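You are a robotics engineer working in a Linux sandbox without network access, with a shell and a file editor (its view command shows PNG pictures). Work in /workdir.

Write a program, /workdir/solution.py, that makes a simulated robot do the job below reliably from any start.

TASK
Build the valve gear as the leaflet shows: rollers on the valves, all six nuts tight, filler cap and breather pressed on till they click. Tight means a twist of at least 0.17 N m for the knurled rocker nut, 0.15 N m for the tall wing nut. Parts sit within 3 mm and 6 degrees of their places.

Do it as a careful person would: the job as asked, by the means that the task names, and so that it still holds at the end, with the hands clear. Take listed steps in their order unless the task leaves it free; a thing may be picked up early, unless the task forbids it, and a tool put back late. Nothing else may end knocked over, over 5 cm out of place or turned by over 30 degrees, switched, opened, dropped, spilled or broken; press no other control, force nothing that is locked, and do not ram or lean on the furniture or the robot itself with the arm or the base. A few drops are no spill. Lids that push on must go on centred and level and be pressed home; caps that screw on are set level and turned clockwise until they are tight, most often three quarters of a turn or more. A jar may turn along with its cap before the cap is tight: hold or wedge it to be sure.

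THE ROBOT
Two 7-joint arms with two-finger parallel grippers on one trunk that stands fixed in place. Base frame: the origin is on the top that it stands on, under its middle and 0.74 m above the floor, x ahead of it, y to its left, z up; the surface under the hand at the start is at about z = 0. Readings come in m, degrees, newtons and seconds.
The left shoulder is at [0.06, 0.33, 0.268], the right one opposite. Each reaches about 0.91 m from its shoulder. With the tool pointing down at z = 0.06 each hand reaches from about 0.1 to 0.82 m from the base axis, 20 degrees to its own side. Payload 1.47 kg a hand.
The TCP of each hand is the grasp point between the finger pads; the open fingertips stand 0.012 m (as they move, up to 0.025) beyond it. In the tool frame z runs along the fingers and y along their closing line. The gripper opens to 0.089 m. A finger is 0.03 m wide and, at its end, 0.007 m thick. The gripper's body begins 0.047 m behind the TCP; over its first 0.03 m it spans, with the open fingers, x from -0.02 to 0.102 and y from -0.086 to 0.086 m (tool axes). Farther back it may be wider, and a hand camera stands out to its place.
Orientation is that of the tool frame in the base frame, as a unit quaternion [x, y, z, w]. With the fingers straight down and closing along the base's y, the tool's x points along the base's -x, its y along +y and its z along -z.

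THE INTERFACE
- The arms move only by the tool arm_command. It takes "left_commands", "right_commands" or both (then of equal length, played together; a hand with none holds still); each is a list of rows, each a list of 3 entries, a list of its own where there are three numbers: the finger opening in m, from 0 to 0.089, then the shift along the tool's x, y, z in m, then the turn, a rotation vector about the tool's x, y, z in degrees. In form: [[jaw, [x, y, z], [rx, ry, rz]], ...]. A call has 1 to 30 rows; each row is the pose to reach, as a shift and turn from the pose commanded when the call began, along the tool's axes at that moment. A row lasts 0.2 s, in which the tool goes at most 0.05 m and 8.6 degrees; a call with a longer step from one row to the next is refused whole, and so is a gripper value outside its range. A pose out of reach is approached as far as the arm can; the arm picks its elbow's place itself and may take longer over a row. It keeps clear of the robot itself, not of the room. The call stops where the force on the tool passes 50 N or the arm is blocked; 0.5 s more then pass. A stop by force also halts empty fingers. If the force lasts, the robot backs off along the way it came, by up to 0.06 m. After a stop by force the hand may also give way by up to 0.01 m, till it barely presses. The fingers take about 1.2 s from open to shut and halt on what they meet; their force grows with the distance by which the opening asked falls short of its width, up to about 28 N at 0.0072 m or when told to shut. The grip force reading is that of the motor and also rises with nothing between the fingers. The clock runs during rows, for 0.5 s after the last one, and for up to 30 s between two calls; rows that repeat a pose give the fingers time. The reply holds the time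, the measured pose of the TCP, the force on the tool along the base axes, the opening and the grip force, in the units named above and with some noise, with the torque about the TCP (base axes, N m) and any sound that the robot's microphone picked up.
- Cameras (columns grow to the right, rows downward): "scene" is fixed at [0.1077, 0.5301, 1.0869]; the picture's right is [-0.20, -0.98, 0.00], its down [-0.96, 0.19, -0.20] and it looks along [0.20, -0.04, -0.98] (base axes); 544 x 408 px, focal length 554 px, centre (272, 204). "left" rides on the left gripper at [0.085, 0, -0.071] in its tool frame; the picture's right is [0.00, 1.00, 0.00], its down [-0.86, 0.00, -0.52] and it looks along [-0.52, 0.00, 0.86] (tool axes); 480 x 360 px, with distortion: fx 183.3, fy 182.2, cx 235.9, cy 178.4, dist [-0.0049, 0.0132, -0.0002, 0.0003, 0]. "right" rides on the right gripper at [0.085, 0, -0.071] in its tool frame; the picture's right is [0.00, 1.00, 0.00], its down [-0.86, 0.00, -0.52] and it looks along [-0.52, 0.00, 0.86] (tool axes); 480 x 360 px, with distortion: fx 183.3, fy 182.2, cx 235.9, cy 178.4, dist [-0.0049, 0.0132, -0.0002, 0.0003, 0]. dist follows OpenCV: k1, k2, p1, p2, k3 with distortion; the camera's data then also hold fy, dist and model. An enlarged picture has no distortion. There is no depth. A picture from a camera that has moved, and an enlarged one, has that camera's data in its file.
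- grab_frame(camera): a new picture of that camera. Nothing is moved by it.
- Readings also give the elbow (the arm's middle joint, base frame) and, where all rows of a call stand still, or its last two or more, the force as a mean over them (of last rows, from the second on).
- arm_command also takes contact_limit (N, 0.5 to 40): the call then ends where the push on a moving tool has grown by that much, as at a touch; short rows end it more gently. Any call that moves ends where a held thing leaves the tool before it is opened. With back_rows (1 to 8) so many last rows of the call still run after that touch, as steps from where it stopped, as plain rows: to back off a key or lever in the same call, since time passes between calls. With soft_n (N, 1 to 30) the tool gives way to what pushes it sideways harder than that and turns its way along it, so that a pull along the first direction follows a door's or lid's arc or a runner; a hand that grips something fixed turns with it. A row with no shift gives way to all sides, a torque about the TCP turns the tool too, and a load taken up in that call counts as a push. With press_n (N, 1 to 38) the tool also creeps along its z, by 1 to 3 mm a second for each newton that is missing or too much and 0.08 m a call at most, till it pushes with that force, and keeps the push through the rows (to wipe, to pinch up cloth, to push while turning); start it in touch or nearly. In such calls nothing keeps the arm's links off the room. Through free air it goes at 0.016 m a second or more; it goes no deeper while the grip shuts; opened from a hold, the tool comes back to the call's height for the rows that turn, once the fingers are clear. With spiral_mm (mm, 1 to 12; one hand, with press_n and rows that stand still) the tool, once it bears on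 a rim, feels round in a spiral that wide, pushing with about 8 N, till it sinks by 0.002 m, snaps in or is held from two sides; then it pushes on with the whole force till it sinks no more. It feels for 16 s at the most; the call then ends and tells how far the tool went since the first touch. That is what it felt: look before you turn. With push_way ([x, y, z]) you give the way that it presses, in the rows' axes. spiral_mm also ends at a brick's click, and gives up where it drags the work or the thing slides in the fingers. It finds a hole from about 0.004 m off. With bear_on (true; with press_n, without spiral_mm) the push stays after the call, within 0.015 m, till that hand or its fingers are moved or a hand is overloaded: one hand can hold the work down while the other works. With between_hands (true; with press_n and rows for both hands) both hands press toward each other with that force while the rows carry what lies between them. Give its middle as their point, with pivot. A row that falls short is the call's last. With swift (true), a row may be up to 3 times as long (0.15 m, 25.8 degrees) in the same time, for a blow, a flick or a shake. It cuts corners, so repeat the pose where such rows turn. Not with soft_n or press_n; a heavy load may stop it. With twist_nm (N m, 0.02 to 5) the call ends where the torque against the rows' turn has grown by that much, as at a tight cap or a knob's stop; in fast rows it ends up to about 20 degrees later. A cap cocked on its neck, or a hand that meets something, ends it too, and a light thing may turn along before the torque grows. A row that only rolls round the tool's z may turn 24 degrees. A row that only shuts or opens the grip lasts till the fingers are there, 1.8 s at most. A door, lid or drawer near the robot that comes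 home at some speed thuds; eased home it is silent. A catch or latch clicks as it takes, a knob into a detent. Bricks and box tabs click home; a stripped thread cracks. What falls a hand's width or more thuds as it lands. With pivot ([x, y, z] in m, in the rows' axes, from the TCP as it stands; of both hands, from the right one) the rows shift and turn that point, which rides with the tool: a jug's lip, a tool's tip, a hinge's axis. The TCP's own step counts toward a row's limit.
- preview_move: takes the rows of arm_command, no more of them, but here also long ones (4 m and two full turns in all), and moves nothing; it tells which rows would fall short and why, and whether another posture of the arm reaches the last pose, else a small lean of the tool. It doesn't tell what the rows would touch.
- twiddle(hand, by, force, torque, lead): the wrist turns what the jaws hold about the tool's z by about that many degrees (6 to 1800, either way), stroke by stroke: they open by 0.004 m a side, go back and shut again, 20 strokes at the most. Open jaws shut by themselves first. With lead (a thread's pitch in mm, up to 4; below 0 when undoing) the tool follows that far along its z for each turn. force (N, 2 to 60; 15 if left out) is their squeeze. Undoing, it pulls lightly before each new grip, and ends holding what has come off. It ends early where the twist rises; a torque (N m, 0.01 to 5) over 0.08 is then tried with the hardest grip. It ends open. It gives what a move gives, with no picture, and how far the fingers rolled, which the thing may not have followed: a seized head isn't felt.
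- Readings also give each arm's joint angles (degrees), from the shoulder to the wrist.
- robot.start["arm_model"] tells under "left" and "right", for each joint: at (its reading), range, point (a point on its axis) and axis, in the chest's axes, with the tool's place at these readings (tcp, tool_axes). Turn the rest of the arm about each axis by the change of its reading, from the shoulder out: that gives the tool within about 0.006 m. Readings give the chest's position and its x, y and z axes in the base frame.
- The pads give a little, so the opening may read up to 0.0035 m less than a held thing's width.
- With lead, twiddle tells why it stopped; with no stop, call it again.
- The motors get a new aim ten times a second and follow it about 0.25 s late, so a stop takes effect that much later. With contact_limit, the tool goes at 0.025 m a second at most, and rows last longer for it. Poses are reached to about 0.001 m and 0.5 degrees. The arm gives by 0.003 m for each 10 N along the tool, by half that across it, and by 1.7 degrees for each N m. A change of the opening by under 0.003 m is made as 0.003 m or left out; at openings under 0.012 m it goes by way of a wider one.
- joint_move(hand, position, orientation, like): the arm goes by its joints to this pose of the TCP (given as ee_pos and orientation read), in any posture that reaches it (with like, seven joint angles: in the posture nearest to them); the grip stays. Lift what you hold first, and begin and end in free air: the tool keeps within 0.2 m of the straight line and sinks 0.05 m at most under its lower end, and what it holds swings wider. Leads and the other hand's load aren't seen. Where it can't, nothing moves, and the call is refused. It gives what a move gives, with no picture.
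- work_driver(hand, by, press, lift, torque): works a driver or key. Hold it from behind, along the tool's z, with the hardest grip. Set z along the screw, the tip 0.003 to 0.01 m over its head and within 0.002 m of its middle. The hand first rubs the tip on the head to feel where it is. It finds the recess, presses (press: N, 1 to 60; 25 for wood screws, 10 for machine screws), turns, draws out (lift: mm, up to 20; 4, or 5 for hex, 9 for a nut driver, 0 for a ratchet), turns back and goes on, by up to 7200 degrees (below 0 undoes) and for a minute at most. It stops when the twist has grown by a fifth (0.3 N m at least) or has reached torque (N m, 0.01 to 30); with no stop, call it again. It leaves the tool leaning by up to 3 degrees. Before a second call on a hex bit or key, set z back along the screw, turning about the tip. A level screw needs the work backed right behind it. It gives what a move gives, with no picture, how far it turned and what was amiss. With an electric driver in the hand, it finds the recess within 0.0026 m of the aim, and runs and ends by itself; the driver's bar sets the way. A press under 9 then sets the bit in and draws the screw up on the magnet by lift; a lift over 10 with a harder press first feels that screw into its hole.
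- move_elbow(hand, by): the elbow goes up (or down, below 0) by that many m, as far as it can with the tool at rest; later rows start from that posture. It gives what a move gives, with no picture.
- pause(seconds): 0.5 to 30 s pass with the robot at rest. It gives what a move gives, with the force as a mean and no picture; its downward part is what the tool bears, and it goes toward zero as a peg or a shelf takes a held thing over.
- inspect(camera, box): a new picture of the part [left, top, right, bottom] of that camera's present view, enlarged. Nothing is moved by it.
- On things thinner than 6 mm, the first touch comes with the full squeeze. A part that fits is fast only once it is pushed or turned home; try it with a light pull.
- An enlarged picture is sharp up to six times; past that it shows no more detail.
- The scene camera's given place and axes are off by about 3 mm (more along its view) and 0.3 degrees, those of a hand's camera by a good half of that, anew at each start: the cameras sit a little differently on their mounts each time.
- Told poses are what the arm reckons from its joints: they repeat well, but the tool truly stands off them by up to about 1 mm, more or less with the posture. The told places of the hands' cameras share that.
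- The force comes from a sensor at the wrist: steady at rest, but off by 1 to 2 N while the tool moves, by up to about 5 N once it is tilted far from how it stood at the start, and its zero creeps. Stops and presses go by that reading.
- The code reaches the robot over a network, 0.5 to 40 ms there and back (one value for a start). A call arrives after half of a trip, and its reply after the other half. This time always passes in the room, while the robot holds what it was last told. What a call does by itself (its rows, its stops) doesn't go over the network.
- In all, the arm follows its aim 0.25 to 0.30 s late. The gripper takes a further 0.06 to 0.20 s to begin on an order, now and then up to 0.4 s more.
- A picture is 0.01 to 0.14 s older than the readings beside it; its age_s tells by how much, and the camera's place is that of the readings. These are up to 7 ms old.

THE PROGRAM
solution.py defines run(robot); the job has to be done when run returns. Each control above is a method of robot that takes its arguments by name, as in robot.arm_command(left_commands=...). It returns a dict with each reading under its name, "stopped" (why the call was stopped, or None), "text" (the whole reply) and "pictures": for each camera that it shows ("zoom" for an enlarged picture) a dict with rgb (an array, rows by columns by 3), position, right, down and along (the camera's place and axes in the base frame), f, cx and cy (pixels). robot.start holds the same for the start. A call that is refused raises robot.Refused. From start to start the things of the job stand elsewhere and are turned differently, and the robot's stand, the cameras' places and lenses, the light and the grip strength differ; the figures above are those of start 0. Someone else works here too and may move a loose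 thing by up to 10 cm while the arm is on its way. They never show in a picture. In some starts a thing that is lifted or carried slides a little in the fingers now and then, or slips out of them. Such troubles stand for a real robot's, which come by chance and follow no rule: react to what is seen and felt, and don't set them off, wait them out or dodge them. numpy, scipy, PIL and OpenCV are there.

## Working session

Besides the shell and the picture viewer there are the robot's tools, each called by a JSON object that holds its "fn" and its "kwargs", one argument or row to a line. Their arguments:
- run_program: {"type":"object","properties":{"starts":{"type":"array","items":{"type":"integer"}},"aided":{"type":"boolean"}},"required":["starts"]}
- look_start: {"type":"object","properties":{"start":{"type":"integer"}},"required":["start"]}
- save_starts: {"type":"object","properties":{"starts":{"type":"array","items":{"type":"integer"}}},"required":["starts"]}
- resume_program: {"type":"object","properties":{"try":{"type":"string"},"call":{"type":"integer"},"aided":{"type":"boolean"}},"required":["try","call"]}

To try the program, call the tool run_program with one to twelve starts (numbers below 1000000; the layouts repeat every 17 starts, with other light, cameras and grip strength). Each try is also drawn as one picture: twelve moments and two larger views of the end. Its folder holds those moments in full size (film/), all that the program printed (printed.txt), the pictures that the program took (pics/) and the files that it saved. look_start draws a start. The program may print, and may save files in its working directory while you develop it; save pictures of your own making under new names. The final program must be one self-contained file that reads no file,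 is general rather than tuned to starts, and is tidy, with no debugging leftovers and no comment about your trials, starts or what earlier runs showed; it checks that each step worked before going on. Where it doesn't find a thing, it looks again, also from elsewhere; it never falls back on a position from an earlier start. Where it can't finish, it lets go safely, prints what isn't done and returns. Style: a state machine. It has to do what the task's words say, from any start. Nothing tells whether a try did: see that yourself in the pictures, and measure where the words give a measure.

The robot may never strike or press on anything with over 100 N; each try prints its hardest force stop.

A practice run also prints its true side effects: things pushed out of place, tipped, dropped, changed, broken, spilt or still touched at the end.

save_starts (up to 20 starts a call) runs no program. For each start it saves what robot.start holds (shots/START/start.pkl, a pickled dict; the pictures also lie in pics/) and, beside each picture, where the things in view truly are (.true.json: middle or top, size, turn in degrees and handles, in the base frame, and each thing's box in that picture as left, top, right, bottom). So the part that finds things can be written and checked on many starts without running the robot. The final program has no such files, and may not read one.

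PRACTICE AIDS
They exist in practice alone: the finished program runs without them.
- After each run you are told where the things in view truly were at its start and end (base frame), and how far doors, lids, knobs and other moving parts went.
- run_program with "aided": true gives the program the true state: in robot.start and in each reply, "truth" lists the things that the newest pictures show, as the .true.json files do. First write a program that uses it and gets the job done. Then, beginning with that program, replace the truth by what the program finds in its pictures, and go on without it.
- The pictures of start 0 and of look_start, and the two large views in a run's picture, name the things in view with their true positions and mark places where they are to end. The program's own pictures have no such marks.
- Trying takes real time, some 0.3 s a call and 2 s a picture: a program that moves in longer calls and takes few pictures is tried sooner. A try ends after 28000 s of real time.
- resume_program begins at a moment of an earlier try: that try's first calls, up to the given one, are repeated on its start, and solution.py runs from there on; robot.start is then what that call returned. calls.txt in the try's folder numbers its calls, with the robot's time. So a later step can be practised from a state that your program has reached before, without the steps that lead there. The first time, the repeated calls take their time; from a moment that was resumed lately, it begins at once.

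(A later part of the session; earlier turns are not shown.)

View /workdir/v/a.png

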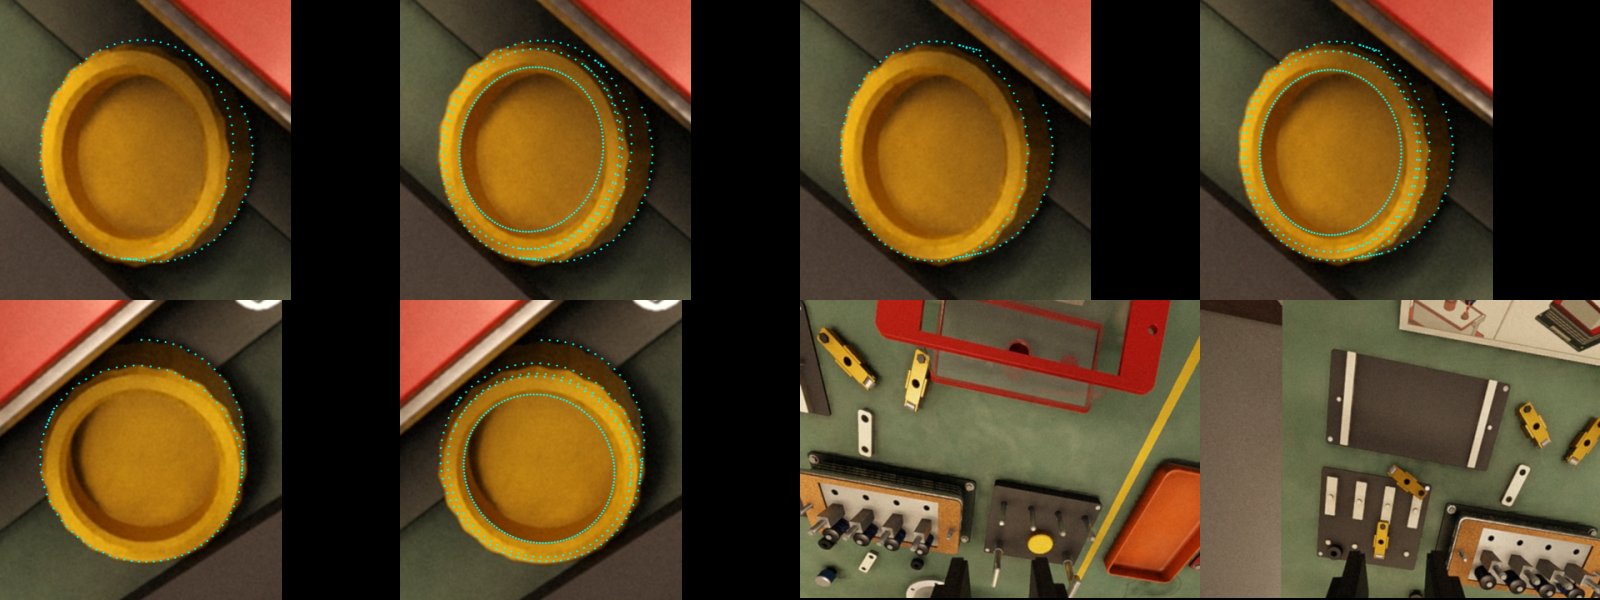

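```bash
cd /workdir; wc -l dev/src/*; cat dev/src/30_tables.py
```

```text
   104 dev/src/10_math.py
    39 dev/src/15_dbg.py
   231 dev/src/20_shapes.py
   200 dev/src/30_tables.py
   269 dev/src/40_vision.py
   181 dev/src/45_bench.py
   267 dev/src/47_search.py
   155 dev/src/50_arm.py
   271 dev/src/55_moves.py
   341 dev/src/60_plan.py
   651 dev/src/70_job.py
  2709 total


# ---------------------------------------------------------------- the things of the job (millimetres)
# A part's frame has its origin in the middle of its underside and z up as it is fitted.
# The station's frame is the head's: on the bench under its middle, the pushrods towards +x.

VALVES = (-60, -20, 20, 60)
END_STUDS = (-96, 96)
NUT_PITCH, NUT_THREAD, WING_PITCH = 1.25 * MM, 8 * MM, 1.0 * MM

ROD = Shape([drum(0, 0, 8, (4, 66), "steel"), drum(0, 0, 6.7, (1.1, 68.9), "steel"), drum(0, 0, 3.9, (0, 70), "steel")],
            has_shaft=True)
GUIDE = Shape([slab(0, 0, 16, 58, (0, 10), "cream", 4.2)],
              [(0, y, z, 9, side) for y in (-20, 20) for z, side in ((0, -1), (10, 1))])
ROCKER = Shape([block((-21, 30.5), (-7.5, 7.5), (6.2, 16), "gold", 2.5),
                *(block((-9.5, 9.5), (s * 7.5, s * 10.2), (0, 16), "gold") for s in (-1, 1)),
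                *(block((-29.5, -21), (s * 4.5, s * 7.5), (6.8, 15.3), "gold") for s in (-1, 1)),
                moved(shift(-25 * MM, 0, 11 * MM) @ turn(X, 90), drum(0, 0, 10, (-4.3, 4.3), "steel")),
                drum(25, 0, 8.2, (16, 19), "black")],
               [(0, 0, 16, 8.6, 1), (0, 0, 6.2, 8.6, -1)])
NUT = Shape([drum(0, 0, 22, (4, 14.8), "black"), drum(0, 0, 13.5, (0, 4), "black")],
            [(0, 0, 14.8, 9.3, 1), (0, 0, 0, 9, -1)], 1.2)
GASKET = Shape([*(block((s * 38.8, s * 47), (-76, 76), (0, 4), "cork") for s in (-1, 1)),
                *(block((-47, 47), (s * 76, s * 106), (0, 4), "cork") for s in (-1, 1))],
               [(0, y, z, 7, side) for y in END_STUDS for z, side in ((0, -1), (4, 1))], 2.5)
COVER = Shape([*(block((-47, 47), (s * 76.3, s * 106), (0, 4.4), "red") for s in (-1, 1)),
               *(block((s * 39.5, s * 47), (-76.3, 76.3), (0, 4.4), "red") for s in (-1, 1)),
               slab(0, 0, 84, 158, (5, 62), "clear"),
               *(block((s * 38, s * 43), (-79.8, 79.8), (59, 61.3), "red") for s in (-1, 1)),
               *(block((-38, 38), (s * 74.5, s * 79.8), (59, 61.3), "red") for s in (-1, 1)),
               drum(0, 0, 27.6, (63, 84.3), "red"),
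               drum(0, -52, 19.7, (62, 64), "red"), drum(0, -52, 11.6, (64, 74.2), "red")],
              [(0, y, 4.4, 7, 1) for y in END_STUDS] + [(0, 0, 84.3, 20, 1)], 2.5)
WING_NUT = Shape([drum(0, 0, 9.8, (22.5, 65), "steel"), drum(0, 0, 14, (0, 22.5), "steel"),
                  slab(0, 0, 37.5, 7.7, (65, 77), "steel", 2.5)], has_shaft=True)
CAP = Shape([drum(0, 0, 37.4, (1.5, 14.7), "yellow"), drum(0, 0, 34, (0, 1.5), "yellow")], [(0, 0, 0, 28, -1)])
BREATHER = Shape([drum(0, 0, 18.2, (0, 12), "black"), drum(0, 0, 27, (12, 28.4), "blue"),
                  drum(0, 0, 28.4, (28.4, 30.4), "steel"), drum(0, 0, 23.8, (32, 32.5), "steel")])

HEAD = Shape([slab(0, 0, 125, 233, (0, 5.5), "dark", 6), slab(0, 0, 96, 214, (5.5, 42.5), "dark", 8),
              slab(0, 0, 96, 214, (42.5, 50), "cream", 8),
              *(slab(0, y, 14.7, 14.7, (50, 83.8), "steel") for y in VALVES),
              *(drum(0, y, 8, (83.8, 106), "steel") for y in VALVES),
              *(drum(-25, y, 19.3, (50, 77), "blue") for y in VALVES),
              *(drum(-25, y, 21, (77, 79), "black") for y in VALVES),
              *(drum(-25, y, 6.5, (79, 83.2), "steel") for y in VALVES),
              *(drum(0, y, 5.6, (50, 74.3), "steel") for y in END_STUDS)],
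             [(25, y, 50, 8.4, 1) for y in VALVES], 2.5)
HOLDER = Shape([slab(0, -222, 124, 156, (0, 22), "dark", 4)], step=3)
TRAY = Shape([slab(5.5, 221.7, 139, 155.5, (0, 4), "dark", 4),
              *(slab(37.2, 222 + y, 53.7, 14.2, (4, 13.7), "cream") for y in VALVES),
              *(drum(37.2, 222 + y, 6.2, (13.7, 21), "steel") for y in VALVES),
              *(drum(-34, 222 + y, 6.2, (4, 11), "steel") for y in VALVES)], step=2.5)
RACK = Shape([slab(160.2, 185, 107.5, 223.5, (0, 4), "dark", 4),
              *(slab(160.2, 186 + y, 104.5, 10.5, (4, 11.5), "cream") for y in (-86, 86)),
              *(drum(160.2, 186 + y, 5.2, (4, 18), "steel") for y in END_STUDS)], step=2.5)
STATION = Shape(HEAD.list + HOLDER.list + TRAY.list, step=4)
LEAFLET = Shape([moved(turn(Y, 25), block((0, 6), (-219, 219), heights, "cream"))
                 for heights in ((0, 30), (30, 60), (60, 110), (110, 190), (190, 310))], step=10)
NEIGHBOURS = Shape([block((-70, 230), (-1100, -350), (0, 60), "dark"),
                    *(moved(shift(0.235, -0.72) @ turn(Y, 25), block((0, 6), (-380, 380), heights, "cream"))
                      for heights in ((0, 110), (110, 310)))], step=15)
BENCH_TOP = ((-0.34, -0.322), (0.36, 0.353))  # the corners (m) of this station's share of the bench
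WALL = shift(0.41)


@dataclass(eq=False)
class Grip:
    """Where the pads can pinch a part (mm): the middle of the closing line, the width there, the turns that take y
    to that line, and how far the fingertips may reach past it. A grip that costs 1 only serves to move the part."""
    middle: tuple
    width: float
    ways: list
    depth: float
    cost: float = 0.0


@dataclass(eq=False)
class Kind:
    """A kind of part and how it is fitted."""
    name: str
    shape: Shape
    tint: str
    seats: list  # where such parts are fitted, in the station's frame
    entry: float  # how high above its seat it meets the rim of its hole or the tip of its stud
    grips: list
    rests: list  # the ways it can lie
    leans: tuple  # by how many degrees it may lean on something
    twins: tuple = ()  # turns that leave it as it was
    is_round: bool = False
    homes: list = field(default_factory=list)  # where such parts stand ready, if they have a stand
    slant: float = 0.0  # how far the tool may lean from the part's axis while fitting it
    fall: float = 0.0  # how far above its seat the fingers have to let go
    rolls: tuple = (0,)  # by how many degrees it may tip between the pads
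    leeway: int = 0  # the gap (mm) that the open fingers keep from other things at the seat
    plain: float = 0.5  # the share of its edges that show when it is there
    plain_fallen: float = 0.5  # the same when it lies on its side
    fastening: str = ""
    torque: float = 0.0

    @property
    def is_small(self):
        return self.shape.reach < 0.05

    @property
    def spins(self):
        """Whether it may be fitted turned any way about its own axis."""
        return self.is_round or self.torque > 0


def places(x, ys, z):
    return [shift(x * MM, y * MM, z * MM) for y in ys]


UPRIGHT, ON_SIDE, OTHER_SIDE, OVERTURNED = (turn(X, a) for a in (0, 90, -90, 180))
HALF_TURN = turn(Z, 180)
ANY_WAY, EITHER_WAY = [UPRIGHT, ON_SIDE, OVERTURNED], (HALF_TURN, OVERTURNED, HALF_TURN @ OVERTURNED)
ALL_ROUND = [turn(Z, a) for a in range(0, 360, 15)]
ACROSS_X, ACROSS_Y, ACROSS_Z = ALL_ROUND[6::12], ALL_ROUND[::12], [ON_SIDE, OTHER_SIDE]

RODS = Kind("pushrod", ROD, "steel", places(25, VALVES, 14), 0.036,
            [Grip((0, 0, z), 8, ALL_ROUND, 8) for z in (62, 8)] + [Grip((0, 0, 35), 70, ACROSS_Z, 3.5, 1)],
            [ON_SIDE], (10, 20), (OVERTURNED,), True,
            homes=places(36, (-281, -241, -201, -161), 4), slant=57, plain=0.35, plain_fallen=0.42)
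GUIDES = Kind("pushrod guide", GUIDE, "cream", places(25, (-40, 40), 50), 0.034,
              [Grip((0, 0, 5), 58, ACROSS_Y, 3), Grip((0, 0, 5), 16, ACROSS_X, 3, 0.5),
               Grip((0, 0, 5), 10, ACROSS_Z, 6, 1)], [UPRIGHT, turn(Y, 90)], (18,), EITHER_WAY, slant=23)
ROCKERS = Kind("rocker", ROCKER, "gold", places(0, VALVES, 77.8), 0.0232,
               [Grip((0, 0, 10), 20.4, ACROSS_Y, 6), Grip((0.5, 0, 11), 60, ACROSS_X, 7, 1),
                Grip((0, 0, 11), 15, ACROSS_Y, 7, 1), Grip((0, 0, 8), 16, ACROSS_Z, 7, 1)],
               ANY_WAY + [OTHER_SIDE], (18,), slant=34)
NUTS = Kind("knurled nut", NUT, "black", places(0, VALVES, 94), 0.013,
            [Grip((0, 0, 9.5), 22, ALL_ROUND, 3.5), Grip((0, 0, 7.4), 14.8, ACROSS_Z, 7, 1)],
            ANY_WAY, (20, 40), is_round=True, fastening="twiddle", torque=0.17)
GASKETS = Kind("gasket", GASKET, "cork", places(0, [0], 50), 0.025,
               [Grip((x, 0, 2), 8.2, ACROSS_X, 3) for x in (-42.9, 42.9)], [UPRIGHT], (8, 20), EITHER_WAY,
               fall=0.016, rolls=(0, -6, 6, -13, 13, -21, 21), leeway=-2, plain=0.47)
COVERS = Kind("cover", COVER, "red", places(0, [0], 54), 0.021,
              [Grip((0, 0, 76), 27.6, ALL_ROUND, 8)], [UPRIGHT], (8,), slant=12, plain=0.4)
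WING_NUTS = Kind("wing nut", WING_NUT, "steel", places(0, END_STUDS, 58.4), 0.0166,
                 [Grip((0, 0, 73), 7.7, ACROSS_Y, 7), Grip((0, 0, 40), 9.8, ALL_ROUND, 7, 1),
                  Grip((0, 0, 14), 14, ALL_ROUND, 7, 1), Grip((0, 0, 38.5), 77, ACROSS_Z, 5, 1)],
                 [UPRIGHT, ON_SIDE], (10, 20), (HALF_TURN,), homes=places(-36, (-276, -166), 22),
                 plain=0.35, plain_fallen=0.48, fastening="strokes", torque=0.15)
BREATHERS = Kind("breather", BREATHER, "cream", places(0, [-52], 118.4), 0.011,
                 [Grip((0, 0, 23), 27, ALL_ROUND, 8), Grip((0, 0, 16.25), 32.5, ACROSS_Z, 7, 1)],
                 ANY_WAY, (15, 30), is_round=True, fastening="press")
CAPS = Kind("filler cap", CAP, "yellow", places(0, [0], 130.4), 0.009,
            [Grip((0, 0, 8.5), 37.4, ALL_ROUND, 5), Grip((0, 0, 7.35), 14.7, ACROSS_Z, 9, 1)],
            ANY_WAY, (15,), is_round=True, fastening="press")
LEAFLET_ORDER = (RODS, GUIDES, ROCKERS, NUTS, GASKETS, COVERS, WING_NUTS, BREATHERS, CAPS)


# ---------------------------------------------------------------- the gripper (tool frame)

CAMERA = pose((0.085, 0, -0.071), spin(Y * -31.2) @ spin(Z * 90))
WIDEST = 0.089


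def fingertip(opening):
    """How far the fingertips stand beyond the TCP."""
    return np.sqrt(0.055 ** 2 - (opening / 2 - 0.009) ** 2) - 0.03


def strut(a, b, width, thickness):
    """A link of the gripper between two points (y, z)."""
    (ya, za), (yb, zb) = a, b
    lean = np.degrees(np.arctan2(ya - yb, zb - za))
    return moved(shift(0, ya * MM, za * MM) @ turn(X, lean),
                 slab(0, 0, width, thickness, (-4, span(a, b) + 4), "black"))


@lru_cache(maxsize=None)
def gripper(opening_mm, shut_to_mm=None):
    """The gripper's solids; with shut_to_mm, all that its fingers sweep while they shut that far."""
    half, inner = opening_mm / 2, (opening_mm if shut_to_mm is None else shut_to_mm) / 2
    tip = fingertip(2 * inner * MM) / MM
    solids = [block((-24, 35), (-54, 54), (-150, -46), "steel"), block((-58, -24), (-35, 35), (-150, -78), "black"),
              drum(0, 0, 90, (-290, -150), "steel"), block((66, 103), (-20, 20), (-112, -54), "clear"),
              block((35, 70), (-20, 20), (-150, -95), "clear")]
    for s in (-1, 1):
        solids += [block((-15, 15), (s * inner, s * (half + 7)), (tip - 38, tip), "black"),
                   block((-8, 8), (s * (half + 7), s * (half + 13.5)), (tip - 45, tip - 10), "black"),
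                   strut((s * (half + 8), tip - 44), (s * (half + 44), tip - 68), 22, 16),
                   strut((s * (half + 8), tip - 44), (s * 20, -68), 26, 12)]
    return Solids.of(solids)


@lru_cache(maxsize=None)
def gripper_points(opening_mm, shut_to_mm):
    """Points (as columns) all over the gripper as it shuts, closest together on the fingers."""
    solids, points = gripper(opening_mm, shut_to_mm), []
    for frame, half in zip(solids.frames, solids.half):
        behind = max(0.0, -frame[2, 3] - 0.01)
        half = half + min(0.1 * behind, 2 * MM)
        ranges = [np.linspace(-h, h, 2 + int(2 * h / (4 * MM + 0.05 * behind))) for h in half]
        grid = np.stack(np.meshgrid(*ranges), -1).reshape(-1, 3)
        points.append(carry(frame, grid[(np.abs(grid) == half).any(1)]))
    points = np.vstack(points)
    return columns(points[solids.distance(points) < 8 * MM])
```

```bash
cd /workdir; cat dev/src/47_search.py
```

```text
# ---------------------------------------------------------------- finding things in pictures

def sweep(picture, patches, places):
    """The likeliest poses, over some places and all headings, of patches: points that should be bright in an image."""
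    guesses = []
    for yaw in range(-180, 180, 10):
        scores = 0
        for points, image in patches:
            pixels = picture.project(places[:, None] + carry(turn(Z, yaw), points))
            scores = scores + (sample(image, pixels) * picture.inside(pixels)).mean(1) / len(patches)
        guesses.append((scores.max(), pose(places[scores.argmax()]) @ turn(Z, yaw)))
    return sorted(guesses, key=lambda guess: -guess[0])


def find_station(picture):
    """The station's pose in a wide picture, or None: first by its light and dark plates, then by their edges."""
    pattern = np.array([(x, y, 1) for x in (-0.8, 0, 0.8) for y in (-0.8, -0.3, 0.3, 0.8)])
    patches = [(carry(plate.T, pattern * plate.half), picture.tints[plate.colour])
               for plate in (HEAD.list[2], HOLDER.list[0], TRAY.list[0])]
    beside = [(x, y, 0) for x in (-0.09, 0.09) for y in np.arange(-0.3, 0.31, 0.1)]
    guesses = sweep(picture, patches + [(beside, picture.tints["green"])], box_of_shifts((240, 560, 0), 10) + (0.36, 0.2, 0))
    shifts, found = box_of_shifts((24, 24, 0), 3), []
    for _, guess in guesses[:3]:
        for T in (guess @ turn(Z, d) for d in (-4, -2, 0, 2, 4)):
            scores = merits([picture], STATION, T, shifts, 3, None)
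            found.append((scores.max(), pose(shifts[scores.argmax()]) @ T))
    fit = Fit.of([picture], STATION, max(found, key=lambda f: f[0])[1], stiffness((5, 5, 1, 0.2, 0.2, 2)), None,
                 tolerances=(3, 2, 1.5, 1.5))
    say('station', fit)  #DBG
    return fit.T if fit.edges > 0.3 and fit.tint > 0.6 else None


def find_leaflet(picture, station):
    """The pose, in the station's frame, of the middle of the leaflet's foot: where the bench's green ends."""
    def greens(T, x, ys):
        points = carry(station @ T, np.outer(ys, Y) + x * X)
        pixels = picture.project(points)
        is_seen = picture.inside(pixels) & ~picture.hand.hide(points, picture.eye)
        return (sample(picture.tints["green"], pixels[None])[0] - 0.5) * is_seen

    ys = np.arange(-0.17, 0.17, 0.005)
    T = max((shift(x * MM) @ turn(Z, yaw) for x in range(224, 260) for yaw in np.arange(-5, 5, 0.5)),
            key=lambda T: (greens(T, -0.004, ys) - greens(T, 0.004, ys)).sum())
    ys = np.arange(-0.28, 0.28, 0.002)
    green = greens(T, 0.012, ys)
    return T @ shift(y=max(ys[110:171], key=lambda y: green @ np.sign(np.abs(ys - y) - 0.218) - abs(y)))


def centred(shape, turned, centre):
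    return pose(centre - turned[:3, :3] @ shape.centre, turned[:3, :3])


def headings(kind, rest):
    """A way of lying, in steps round the vertical."""
    if kind.is_round and abs(rest[2, 2]) > 0.5:
        return [rest]
    step = min(15.0, np.degrees(5 * MM / kind.shape.reach))
    return [turn(Z, yaw) @ rest for yaw in np.arange(0, 180 if len(kind.twins) > 1 else 360, step)]


def about_centre(shape, T, vector):
    return nudge(T, np.append(np.zeros(3), np.radians(vector)), carry(T, shape.centre))


def best_shifts(pictures, shape, poses, shifts, blur, others, count):
    """The best few of the poses, each moved by the shift that suits it."""
    found = []
    for T in poses:
        scores = merits(pictures, shape, T, shifts, blur, others)
        found.append((scores.max(), pose(shifts[scores.argmax()]) @ T))
    return [T for _, T in sorted(found, key=lambda f: -f[0])[:count]]


@dataclass
class Fit:
    """A pose of a shape, with how much it explains and the shares of its edges and colour that are there."""
    T: np.ndarray
    merit: float
    edges: float
    tint: float

    @staticmethod
    def at(pictures, shape, T, others):
        edges, length, tint, area = np.sum([(*edges_found(p, shape, T, others), scores[0], area) for p in pictures
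                                            for scores, area in [tint_scores(p, shape, T, STAY, others)]], 0)
        return Fit(T, merit(edges, length, tint, area), edges / max(length, 0.04), tint / max(area, 5e-5))

    @staticmethod
    def of(pictures, shape, T, belief, others, **options):
        return Fit.at(pictures, shape, refine(pictures, shape, T, belief, others, **options), others)

    def clarity(self, kind):
        """How plainly a part of this kind shows: above 1 it is there."""
        return min(self.edges / (kind.plain_fallen if is_fallen(self.T) else kind.plain), self.tint / 0.45)

    def __repr__(self): return f'<{show(self.T)} m{self.merit:.0f} e{self.edges:.2f} t{self.tint:.2f}>'  #DBG


def best_of(fits):
    return max(fits, key=lambda fit: fit.merit)


def rough_fit(picture, kind, pixel, reach, bench, others):
    """The best pose of a part that lies flat about where a pixel of one picture points."""
    step, shape, poses = max(2.0, reach / 7), kind.shape, []
    for rest in kind.rests:
        lying = [bench.resting(shape, turned, picture, pixel) for turned in headings(kind, rest)]
        poses += best_shifts([picture], shape, lying, box_of_shifts((reach, reach, 0), step), 0.7 * step, others, 2)
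    belief = stiffness((4, 4, 1 + 0.05 * shape.reach / MM, 3, 3, 8))
    return best_of(Fit.of([picture], shape, T, belief, others, tolerances=(2, 1.5, 1, 0.8)) for T in poses)


def full_fit(pictures, kind, centre, bench, others):
    """The best pose of a part near a point, whichever way it lies or leans, from pictures of several sides."""
    shape, fits, coarse = kind.shape, [], max(1.0, kind.shape.reach / 0.04)
    belief, tolerances = stiffness((5, 5, 5, 12, 12, 12)), np.geomspace(2 * coarse, 0.7, round(4 * coarse ** 0.5))
    for rest in kind.rests:
        poses = [centred(shape, turned, centre) for turned in headings(kind, rest)]
        poses = best_shifts(pictures, shape, poses, box_of_shifts((7.5, 7.5, 7.5), 2.5), 1.7, others, 3)
        if kind is ROCKERS:
            poses = [poses[0], about_centre(shape, poses[0], 180 * Z)]
        for T in poses:
            leaning = [about_centre(shape, T, spin(Z * way) @ X * lean) for lean in kind.leans for way in range(0, 360, 45)]
            leaning = best_shifts(pictures, shape, leaning, coarse * box_of_shifts((3, 3, 3), 1.5), coarse, others, 2)
            fits += [Fit.of(pictures, shape, start, belief, others, tolerances=tolerances) for start in [T] + leaning]
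    return polished(pictures, shape, [fit.T for fit in sorted(fits, key=lambda fit: -fit.merit)[:3]], bench, others)


def standing_fit(pictures, part, others):
    """The best pose of a part that stands on end; where it does not show plainly, it may be turned or higher."""
    kind, belief = part.kind, stiffness((1, 1, 0.7, 0.2, 0.2, 10))
    T = pose(part.T[:3, 3]) @ turn(Z, yaw_of(part.T))
    fits = [Fit.of(pictures, kind.shape, T, belief, others)]
    if fits[0].clarity(kind) < 1.4:
        poses = [T @ turned for turned in ALL_ROUND[:1 if kind.is_round else 12]]
        poses = best_shifts(pictures, kind.shape, poses, box_of_shifts((4.5, 4.5, 12), 1.5), 1.2, others, 2)
        fits += [Fit.of(pictures, kind.shape, T, belief, others) for T in poses]
    return best_of(fits)


def polished(pictures, shape, poses, bench, others):
    """The best close fit from some poses; lying squarely on the floor is preferred where it explains as much."""
    free = best_of(Fit.of(pictures, shape, T, stiffness((5, 5, 5, 12, 12, 12)), others,
                          tolerances=(1, 0.7, 0.5, 0.5, 0.4)) for T in poses)
    flat = Fit.of(pictures, shape, bench.levelled(shape, free.T), stiffness((2, 2, 0.5, 0.3, 0.3, 3)), others,
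                  tolerances=(1, 0.6, 0.4, 0.4))
    return flat if flat.merit > 0.94 * free.merit else free


def silhouette(picture, solids, grown=0.0):
    """The polygons that some solids cover in a picture."""
    for points in solids.hulls(grown):
        points = points[(points - picture.eye) @ picture.T[:3, 2] > 0.01]
        yield cv2.convexHull(np.clip(picture.project(points), -9000, 9000).astype(np.int32)) if len(points) else None


def unexplained(picture, bench):
    """The pixels that show neither the bench top nor anything known on it."""
    odd = 1 - picture.tints["green"]
    for shape in (RACK, TRAY, HOLDER):
        for solid, polygon in zip(shape.list, silhouette(picture, shape.solids.at(bench.station))):
            if polygon is not None:
                inside = cv2.fillConvexPoly(np.zeros(odd.shape, np.uint8), polygon, 1) > 0
                own = picture.tints["steel" if solid.colour == "cream" else solid.colour]
                odd[inside] = np.minimum(1 - picture.tints["green"], 1 - own)[inside]
    fixed = bench.robot.solids + (LEAFLET.solids.at(bench.leaflet) + HEAD.solids).at(bench.station)
    hand = picture.hand[picture.hand.opaque]
    known = sum((part.shape.solids.at(part.T) for part in bench.parts if part.is_sure), fixed + hand)
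    odd = (odd > 0.5).astype(np.uint8)
    for polygon in silhouette(picture, known, 2.5 * MM):
        if polygon is not None:
            cv2.fillConvexPoly(odd, polygon, 0)
    return odd


def blobs(picture, mask, thinnest):
    """The middle pixel and the diagonal (mm) of each blob in a mask that is no thinner than so many millimetres."""
    size = 2 * int(thinnest * MM * picture.f[0] / picture.eye[2] / 2) + 1
    mask = cv2.morphologyEx(mask, cv2.MORPH_OPEN, cv2.getStructuringElement(cv2.MORPH_ELLIPSE, (size, size)))
    for contour in cv2.findContours(mask, cv2.RETR_EXTERNAL, cv2.CHAIN_APPROX_SIMPLE)[0]:
        middle, sides, _ = cv2.minAreaRect(contour)
        if picture.inside(contour[:, 0], 1).all():
            yield np.array(middle), span(sides) / picture.scale(picture.on_level(middle, 0.01)) / MM


def rings_on_plates(picture, bench):
    """Pixels at which a nut's outline shows on or beside the dark plates, where its colour does not stand out."""
    shifts, others = box_of_shifts((24, 24, 0), 1.5), bench.solids(*bench.unsure())
    for x, y in itertools.product(np.arange(-0.06, 0.22, 0.045), np.arange(-0.3, 0.32, 0.045)):
        centre = carry(bench.station, (x, y, 0))
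        T = pose(centre + min(bench.floor(centre), 0.022) * Z)
        if picture.inside(picture.project(T[:3, 3]), -20):
            scores, length = edge_scores(picture, NUT, T, shifts, 1.0 * MM, None)
            top = carry(T, (0, 0, 0.015)) + shifts[scores.argmax()]
            if length > 0.04 and scores.max() > 0.4 * length and not others.hide(top[None], picture.eye)[0]:
                yield picture.project(top - 0.0075 * Z)


def sightings(picture, bench, kinds):
    """Yields what a picture shows besides known things: a pixel, a length (mm) and the kinds that it may be."""
    odd, small = unexplained(picture, bench), [kind for kind in kinds if kind.is_small]
    places = carry(bench.station, box_of_shifts((360, 360, 0), 10))
    places = places[bench.covers(places) & picture.inside(picture.project(places))]
    for kind in (kind for kind in kinds if not kind.is_small):
        points, normals, colours, _ = kind.shape.skin
        points = points[(normals[:, 2] > 0.9) & (colours == kind.tint)]
        image = cv2.blur(odd * picture.tints[kind.tint], (5, 5))
        if len(places) and image.sum() > 100:
            score, T = sweep(picture, [(points[::len(points) // 50] + 0.005 * Z, image)], places)[0]
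            if score > 0.4:
                yield picture.project(carry(T, kind.shape.centre)), 2 * kind.shape.reach / MM + 16, [kind]
    for pixel, length in blobs(picture, odd * bench.within(picture.on_level(picture.pixels, 0.0)), 5):
        if 16 < length < 140:
            yield pixel, length, [kind for kind in small if length > kind.shape.reach / MM]
    if NUTS in kinds:
        for pixel in rings_on_plates(picture, bench):
            yield pixel, 2 * NUT.reach / MM, [NUTS]


def guesses_on_head(picture, kind, bench):
    """The likeliest few poses of a part that may have dropped on the head, or on what is fitted there."""
    shape, relief, shifts, fits = kind.shape, Relief(bench.solids()), box_of_shifts((18, 18, 0), 3), []
    for place in carry(bench.station, box_of_shifts((36, 108, 0), 36)):
        poses, level = [], relief.usual_height(place + shifts / 2)
        for rest in kind.rests:
            lying = [centred(shape, turned, (*place[:2], level + shape.height(rest))) for turned in headings(kind, rest)]
            poses += best_shifts([picture], shape, lying, shifts, 2, None, 1)
        belief = stiffness((4, 4, 6, 8, 8, 8))
        fits.append(best_of(Fit.of([picture], shape, T, belief, None, tolerances=(2, 1.4, 1, 0.7)) for T in poses))
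    fits = [fit for fit in fits if fit.clarity(kind) > 0.8 and not bench.is_known(Part(kind, fit.T))]
    fits.sort(key=lambda fit: -fit.merit)
    say('  on head', picture.name, kind.name, *fits[:5])  #DBG
    return [Part(kind, tidied(kind, surfaced(picture, shape, fit.T, bench)), clarity)
            for fit, clarity in zip(fits, (0.9, 0.85, 0.8))]


def surfaced(picture, shape, T, bench):
    """The pose brought nearer along the line of sight, if need be, till the shape is not sunk in what it lies on."""
    centre = carry(T, shape.centre)
    return centred(shape, T, picture.on_level(picture.project(centre), max(centre[2], bench.floor(centre) + shape.height(T))))


def grounded(picture, shape, fit, bench, others):
    """The fit moved along the line of sight till the shape rests on the floor: one picture tells little of distance."""
    T = bench.resting(shape, fit.T, picture, picture.project(carry(fit.T, shape.centre)))
    if -2 * MM < fit.T[2, 3] - T[2, 3] < 6 * MM:
        return fit
    return Fit.of([picture], shape, T, stiffness((4, 4, 1.5, 5, 5, 8)), others, tolerances=(1.2, 0.8, 0.6))


def recognised(pictures, kinds, point, length, bench, others):
    """The part, of one of these kinds, that explains best a thing of some length (mm) at a point."""
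    pixel, fits = pictures[0].project(point), {}
    for kind in kinds:
        reach = 6 + min(20.0, abs(length / 2 - kind.shape.reach / MM))
        fits[kind] = rough_fit(pictures[0], kind, pixel, reach, bench, others)
    ranked = sorted(kinds, key=lambda kind: -fits[kind].merit)
    if len(pictures) > 1 or ranked[0].is_small and fits[ranked[0]].clarity(ranked[0]) < 1.3:
        fits = {kind: full_fit(pictures, kind, carry(fits[kind].T, kind.shape.centre), bench, others)
                for kind in ranked[:1 + 2 * len(pictures)] if fits[kind].tint > 0.25 or kind is ranked[0]}
    if len(pictures) == 1:
        fits = {kind: grounded(pictures[0], kind.shape, fit, bench, others) for kind, fit in fits.items()}
    kind = max(fits, key=lambda kind: fits[kind].merit)
    say('   recognised', [p.name for p in pictures], round(length), kind.name, fits[kind], *(f'{k.name[-5:]}:{f.merit:.0f}' for k, f in fits.items()))  #DBG
    return Part(kind, tidied(kind, fits[kind].T), fits[kind].clarity(kind))
```

```bash
cd /workdir; cat dev/dv.py | head -120; sed -n 1,231p dev/src/20_shapes.py
```

```text
import sys,json,glob,pickle,time
sys.path.insert(0,'/workdir/dev')
import build
exec(compile(build.source(),'/workdir/dev/lib.py','exec'))
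open('/workdir/dev/lib.py','w').write(build.source())
from PIL import Image
np.set_printoptions(precision=4,suppress=True,linewidth=170)
def rundir(run): return glob.glob(f'/workdir/runs/{run:03d}_*')[0]
def raw(run,n):
    f=glob.glob(f'{rundir(run)}/pics/{n:03d}_*.png')[0]
    d=json.load(open(f[:-4]+'.json')); d['rgb']=np.array(Image.open(f).convert('RGB')); return d
def load(run,n,mount=None): return Picture(raw(run,n),mount)
def overlay(p,items,k=2,gain=1,crop=None,others=None):
    im=p.rgb if gain==1 else (255*(p.rgb/255.)**(1/gain)).astype(np.uint8)
    im=cv2.resize(im,None,fx=k,fy=k,interpolation=cv2.INTER_CUBIC); allp=[]
    for j,(s,T) in enumerate(items):
        _,px,n=p.outline(s,T,others); allp.append(px)
        for u in (px+0.5)*k-0.5: cv2.circle(im,tuple(np.round(u*16).astype(int).tolist()),14,[(0,255,255),(255,0,255),(0,255,0)][j%3],-1,cv2.LINE_AA,4)
    if crop is not None and len(np.vstack(allp)):
        a=np.vstack(allp); lo=np.maximum(0,(a.min(0)-crop)*k).astype(int); hi=((a.max(0)+crop)*k).astype(int); im=im[lo[1]:hi[1],lo[0]:hi[0]]
    return im
def save(ims,cols=1,out='/workdir/v/a.png',cell=None,labels=None):
    if cell: ims=[cv2.resize(i,None,fx=min(cell[0]/i.shape[1],cell[1]/i.shape[0]),fy=min(cell[0]/i.shape[1],cell[1]/i.shape[0]),interpolation=cv2.INTER_AREA) for i in ims]
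    h=max(i.shape[0] for i in ims); w=max(i.shape[1] for i in ims); cols=min(cols,len(ims))
    M=np.zeros((h*((len(ims)+cols-1)//cols),w*cols,3),np.uint8)
    for k,i in enumerate(ims):
        M[(k//cols)*h:(k//cols)*h+i.shape[0],(k%cols)*w:(k%cols)*w+i.shape[1]]=i
        if labels: cv2.putText(M,str(labels[k]),((k%cols)*w+3,(k//cols)*h+13),cv2.FONT_HERSHEY_SIMPLEX,0.42,(0,255,255),1,cv2.LINE_AA)
    Image.fromarray(M).save(out)
def say(*a): print(*a)
TR=pickle.load(open('/workdir/dev/truth.pkl','rb'))
class Run:
    def __init__(s,name):
        s.d=f'/workdir/runs/{name}'; s.start=int(name.split('start')[-1]); s.meta={}
        for l in open(s.d+'/pictures.txt'): m=eval(l); s.meta[m['n']]=m
        s.log=open(s.d+'/log.txt').read().split('\n'); s.mount=None; s.H=shift(*TR[s.start%17]['H'],0)
        if os.path.exists(s.d+'/cal.pkl'): s.H,s.mount=pickle.load(open(s.d+'/cal.pkl','rb'))
    def pic(s,n):
        f=glob.glob(f'{s.d}/pics/{n:03d}_*.png')[0]; d=json.load(open(f[:-4]+'.json')); d['rgb']=np.array(Image.open(f).convert('RGB')); m=s.meta[n]
        p=Picture(d,np.array(m['tool']),m['width'],np.array(m['mount']) if s.mount is None else s.mount); p.name=n; p.tool=np.array(m['tool']); p.truth=m.get('truth'); p.width=m['width']; return p
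    def heads(s): return [s.pic(int(l.split()[1])) for l in s.log if l.startswith('head ')]
    def survey(s): return [s.pic(int(l.split()[1])) for l in s.log if l[:1].isdigit()]
    def closes(s,name=''):
        for l in s.log:
            if l.startswith('close') and name in l:
                c=np.array(eval('['+l.split('[')[1])); ns=eval('['+l.split('[')[2]); nm=l[6:l.index('[')-1]
                th=[x for x in s.things() if x['name']==nm and span(x['centre'],c)<0.003]
                yield nm,c,(th[0] if th else None),[s.pic(n) for n in ns]
    def things(s): return pickle.load(open(s.d+'/things.pkl','rb'))
    def bench(s):
        b=Bench([np.array([0.06,0.33,0]),np.array([0.06,-0.33,0])]); b.station=s.H; b.leaflet=shift(0.24); return b
import os
D13=[f'013_start{s}' for s in (18,19,20,21,22,23,24,25,26,28,30,33)]
DropJob=Job
def job_at(name,pick):
    from resume import states
    d=pick(states(name)); job,_=restore(d)
    for a in (job.arm,job.idle_arm):
        if not hasattr(a.chain,'wall'): a.chain.wall=job.bench.station@WALL
    return job,d
PlantJob=Job


# ---------------------------------------------------------------- solids and shapes

@dataclass
class Solid:
    """A rounded rectangle drawn out along its own z; a cylinder when the rounding is full."""
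    T: np.ndarray
    half: np.ndarray
    radius: float
    colour: str


def block(xs, ys, zs, colour, radius=0.0):
    ends = np.array([xs, ys, zs], float) * MM
    return Solid(pose(ends.mean(1)), np.abs(ends[:, 1] - ends[:, 0]) / 2, radius * MM, colour)


def slab(x, y, length, width, zs, colour, radius=0.0):
    return block((x - length / 2, x + length / 2), (y - width / 2, y + width / 2), zs, colour, radius)


def drum(x, y, diameter, zs, colour):
    return slab(x, y, diameter, diameter, zs, colour, diameter / 2)


def moved(T, solid):
    return Solid(T @ solid.T, solid.half, solid.radius, solid.colour)


class Solids:
    """Many solids as arrays, for distances and lines of sight."""

    def __init__(self, frames, half, radius, opaque):
        self.frames, self.half, self.radius, self.opaque = frames, half, radius, opaque

    @staticmethod
    def of(solids):
        return Solids(np.array([s.T for s in solids]).reshape(-1, 4, 4),
                      np.array([s.half for s in solids]).reshape(-1, 3),
                      np.array([s.radius for s in solids]), np.array([s.colour != "clear" for s in solids], bool))

    def __add__(self, other):
        return Solids(*(np.concatenate([getattr(self, k), getattr(other, k)])
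                        for k in ("frames", "half", "radius", "opaque")))

    def __getitem__(self, which):
        return Solids(self.frames[which], self.half[which], self.radius[which], self.opaque[which])

    def __len__(self):
        return len(self.radius)

    def at(self, T):
        return Solids(T @ self.frames, self.half, self.radius, self.opaque)

    def local(self, points):
        return (points[None] - self.frames[:, None, :3, 3]) @ self.frames[:, :3, :3]

    def distances(self, points):
        """Signed distance from each solid (rows) to each point (columns)."""
        q = np.abs(self.local(points)) - self.half[:, None]
        r = self.radius[:, None]
        u, v, w = q[..., 0] + r, q[..., 1] + r, q[..., 2]
        flat = np.hypot(np.maximum(u, 0), np.maximum(v, 0)) + np.minimum(np.maximum(u, v), 0) - r
        return np.hypot(np.maximum(flat, 0), np.maximum(w, 0)) + np.minimum(np.maximum(flat, w), 0)

    def distance(self, points):
        if not len(self):
            return np.full(len(points), np.inf)
        return self.distances(points).min(0)

    def hulls(self, grown=0.0):
        """For each solid, 24 points whose convex hull it fills."""
        ring = np.array([spin(Z * a) @ X for a in range(15, 360, 30)]) / np.cos(np.radians(15))
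        half, radius = self.half[:, None], self.radius[:, None, None]
        rim, end = np.sign(ring) * (half - radius) + (radius + grown) * ring, (half + grown) * Z
        return carry_all(self.frames, np.concatenate([rim + end, rim - end], 1))

    def hide(self, points, eye, own=None):
        """Which points are hidden from the eye; own[i] is a solid that does not count for point i."""
        if not len(self) or not len(points):
            return np.zeros(len(points), bool)
        middle = self.frames[:, :3, 3] - eye
        rays = unit(points - eye)
        along = middle @ rays.T
        close = (middle ** 2).sum(1)[:, None] - along ** 2 < (self.half ** 2).sum(1)[:, None]
        s, p = np.nonzero(close & self.opaque[:, None])
        if own is not None:
            s, p = s[own[p] != s], p[own[p] != s]
        axes = self.frames[s, :3, :3]
        start = np.einsum("ni,nij->nj", points[p] - self.frames[s, :3, 3], axes)
        way = np.einsum("ni,nij->nj", eye - points[p], axes) + 1e-12
        is_round = self.radius[s] > 0.99 * self.half[s, :2].max(1)
        half = self.half[s] - 0.2 * MM - np.outer(np.where(is_round, 0, 0.2 * self.radius[s]), (1, 1, 0))
        a, b = (-half - start) / way, (half - start) / way
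        enter, leave = np.maximum(np.minimum(a, b).max(1), 0), np.minimum(np.maximum(a, b).min(1), 1)
        t = np.clip(-(start * way)[:, :2].sum(1) / (way[:, :2] ** 2).sum(1), enter, leave)
        off_axis = np.linalg.norm((start + t[:, None] * way)[:, :2], axis=1)
        hit = (enter < leave) & (~is_round | (off_axis < half[:, 0]))
        return np.bincount(p[hit], minlength=len(points)) > 0


def outline(solid, step):
    """Points round a solid's cross-section, about a step apart, and the outward normals there."""
    a, b = solid.half[:2] - solid.radius
    points, normals = [], []
    for k, (sx, sy) in enumerate(((1, 1), (-1, 1), (-1, -1), (1, -1))):
        n = int(np.ceil(np.pi / 2 * solid.radius / step))
        for t in (k + (np.arange(n) + 0.5) / max(n, 1)) * np.pi / 2:
            normals.append(np.array([np.cos(t), np.sin(t), 0]))
            points.append(np.array([sx * a, sy * b, 0]) + solid.radius * normals[-1])
        normal = np.round(spin(Z * 90 * (k + 1)) @ X)
        length = 2 * (b if k % 2 else a)
        n = int(round(length / step))
        for t in (np.arange(n) + 0.5) / max(n, 1):
            normals.append(normal)
            points.append(np.array([sx * a, sy * b, 0]) + solid.radius * normal + t * length * np.cross(Z, normal))
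    return np.array(points), np.array(normals)


def spread(half, step):
    n = max(1, int(round(2 * half / step)))
    return ((np.arange(n) + 0.5) / n * 2 - 1) * half


class Shape:
    """Solids and the rims of their holes, sampled into edge points and skin points.

    holes: (x, y, z, diameter, +1 or -1 for the way that the face looks), in millimetres.
    has_shaft: whether the first solid is a polished shaft.
    """

    def __init__(self, solids, holes=(), step=1.5, has_shaft=False):
        self.list, self.solids, self.step, self.has_shaft = solids, Solids.of(solids), step * MM, has_shaft
        self.holes = np.array(holes, float).reshape(-1, 5) * (MM, MM, MM, MM, 1)

    @cached_property
    def edges(self):
        """Rows of: point, tangent, the normals of the two faces that meet there, is-smooth, solid's index."""
        rows = []

        def add(T, point, tangent, one, other, smooth, index):
            parts = np.broadcast_arrays(point, tangent, one, other)
            rows.append(np.column_stack([carry(T, parts[0])] + [v @ T[:3, :3].T for v in parts[1:]]
                                        + [np.tile((smooth, index), (len(parts[0]), 1))]))

        for i, s in enumerate(self.list):
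            if s.colour == "clear":
                continue
            points, normals = outline(s, self.step)
            for side in (-1, 1):
                add(s.T, points + side * s.half[2] * Z, np.cross(Z, normals), normals, side * Z, 0, i)
            heights = np.outer(spread(s.half[2], self.step), Z)
            facet = 10 if s.radius else 90
            for t in np.arange(facet / 2, 360, facet):
                normal, one, other = (spin(Z * (t + d)) @ X for d in (0, -facet / 2, facet / 2))
                foot = np.sign(normal) * (s.half - s.radius) + s.radius * normal
                add(s.T, foot * (1, 1, 0) + heights, Z, one, other, s.radius > 0, i)
        for x, y, z, diameter, side in self.holes:
            points, normals = outline(drum(0, 0, diameter / MM, (0, 0), ""), 0.4 * self.step)
            add(shift(x, y, z), points, np.cross(Z, normals), side * Z, side * Z, 0, -1)
        rows = np.vstack(rows)
        point, one, other = rows[:, :3], rows[:, 6:9], rows[:, 9:12]
        buried = self.solids.distance(point) < -0.1 * MM
        flush = np.zeros(len(rows), bool)
        for a, b in ((one, other), (other, one)):
            flush |= ((self.solids.distance(point + 0.2 * MM * (a - b)) < 0) & (rows[:, 13] >= 0)
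                      & (self.solids.distance(point + 0.2 * MM * (a + b)) > 0) & (rows[:, 12] == 0)
                      & (self.solids.distance(point + 0.2 * MM * (b - a)) > 0))
        return rows[~buried & ~flush]

    @cached_property
    def skin(self):
        """Points on the outer surface, their normals, colours and solids' indices."""
        points, normals, owners = [], [], []
        step = 1.4 * self.step
        for i, s in enumerate(self.list):
            rim, out = outline(s, step)
            grid = np.array([(x, y, 0) for x in spread(s.half[0], step) for y in spread(s.half[1], step)])
            grid = grid[self.solids[[i]].distance(carry(s.T, grid)) < 0]
            faces = [(rim + z * Z, out) for z in spread(s.half[2], step)]
            faces += [(grid + side * s.half[2] * Z, np.tile(side * Z, (len(grid), 1))) for side in (-1, 1)]
            for p, n in faces:
                points.append(carry(s.T, p))
                normals.append(n @ s.T[:3, :3].T)
                owners.append(np.full(len(p), i))
        points, normals, owners = np.vstack(points), np.vstack(normals), np.concatenate(owners)
        keep = self.solids.distance(points + 0.2 * MM * normals) > 0
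        for x, y, z, diameter, _ in self.holes:
            keep &= (np.hypot(points[:, 0] - x, points[:, 1] - y) > diameter / 2) | (abs(points[:, 2] - z) > 0.1 * MM)
        colours = np.array([s.colour for s in self.list])[owners]
        return points[keep], normals[keep], colours[keep], owners[keep]

    @cached_property
    def cloud(self):
        """Points all over the surface, corners included, for collision checks."""
        return np.vstack([self.skin[0], self.edges[self.edges[:, 12] == 0, :3]])

    @cached_property
    def centre(self):
        return (self.cloud.min(0) + self.cloud.max(0)) / 2

    @cached_property
    def reach(self):
        return float(np.linalg.norm(self.cloud - self.centre, axis=1).max())

    def height(self, turned):
        """How high its centre is above its lowest point when it is turned so."""
        return -((self.cloud - self.centre) @ turned[2, :3]).min()

    def edges_seen(self, T, eye, others=None):
        """Points and tangents of the edges that an eye sees when the shape is at T."""
        e, own_eye = self.edges, carry(inverse(T), eye)
        sight = own_eye - e[:, :3]
        one, other = (e[:, 6:9] * sight).sum(1) > 0, (e[:, 9:12] * sight).sum(1) > 0
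        e = e[np.where(e[:, 12] > 0, one != other, one | other)]
        e = e[~self.solids.hide(e[:, :3], own_eye, e[:, 13])]
        points, tangents = carry(T, e[:, :3]), e[:, 3:6] @ T[:3, :3].T
        seen = ~others.hide(points, eye) if others is not None else slice(None)
        return points[seen], tangents[seen]

    def skin_seen(self, T, eye, others=None):
        """Points, colours and weights (the share of their area that faces the eye) of the skin in view."""
        points, normals, colours, owners = self.skin
        own_eye = carry(inverse(T), eye)
        facing = (normals * unit(own_eye - points)).sum(1)
        seen = np.nonzero((facing > 0.15) & (colours != "clear"))[0]
        seen = seen[~self.solids.hide(points[seen], own_eye, owners[seen])]
        if others is not None:
            seen = seen[~others.hide(carry(T, points[seen]), eye)]
        return carry(T, points[seen]), colours[seen], facing[seen]
```

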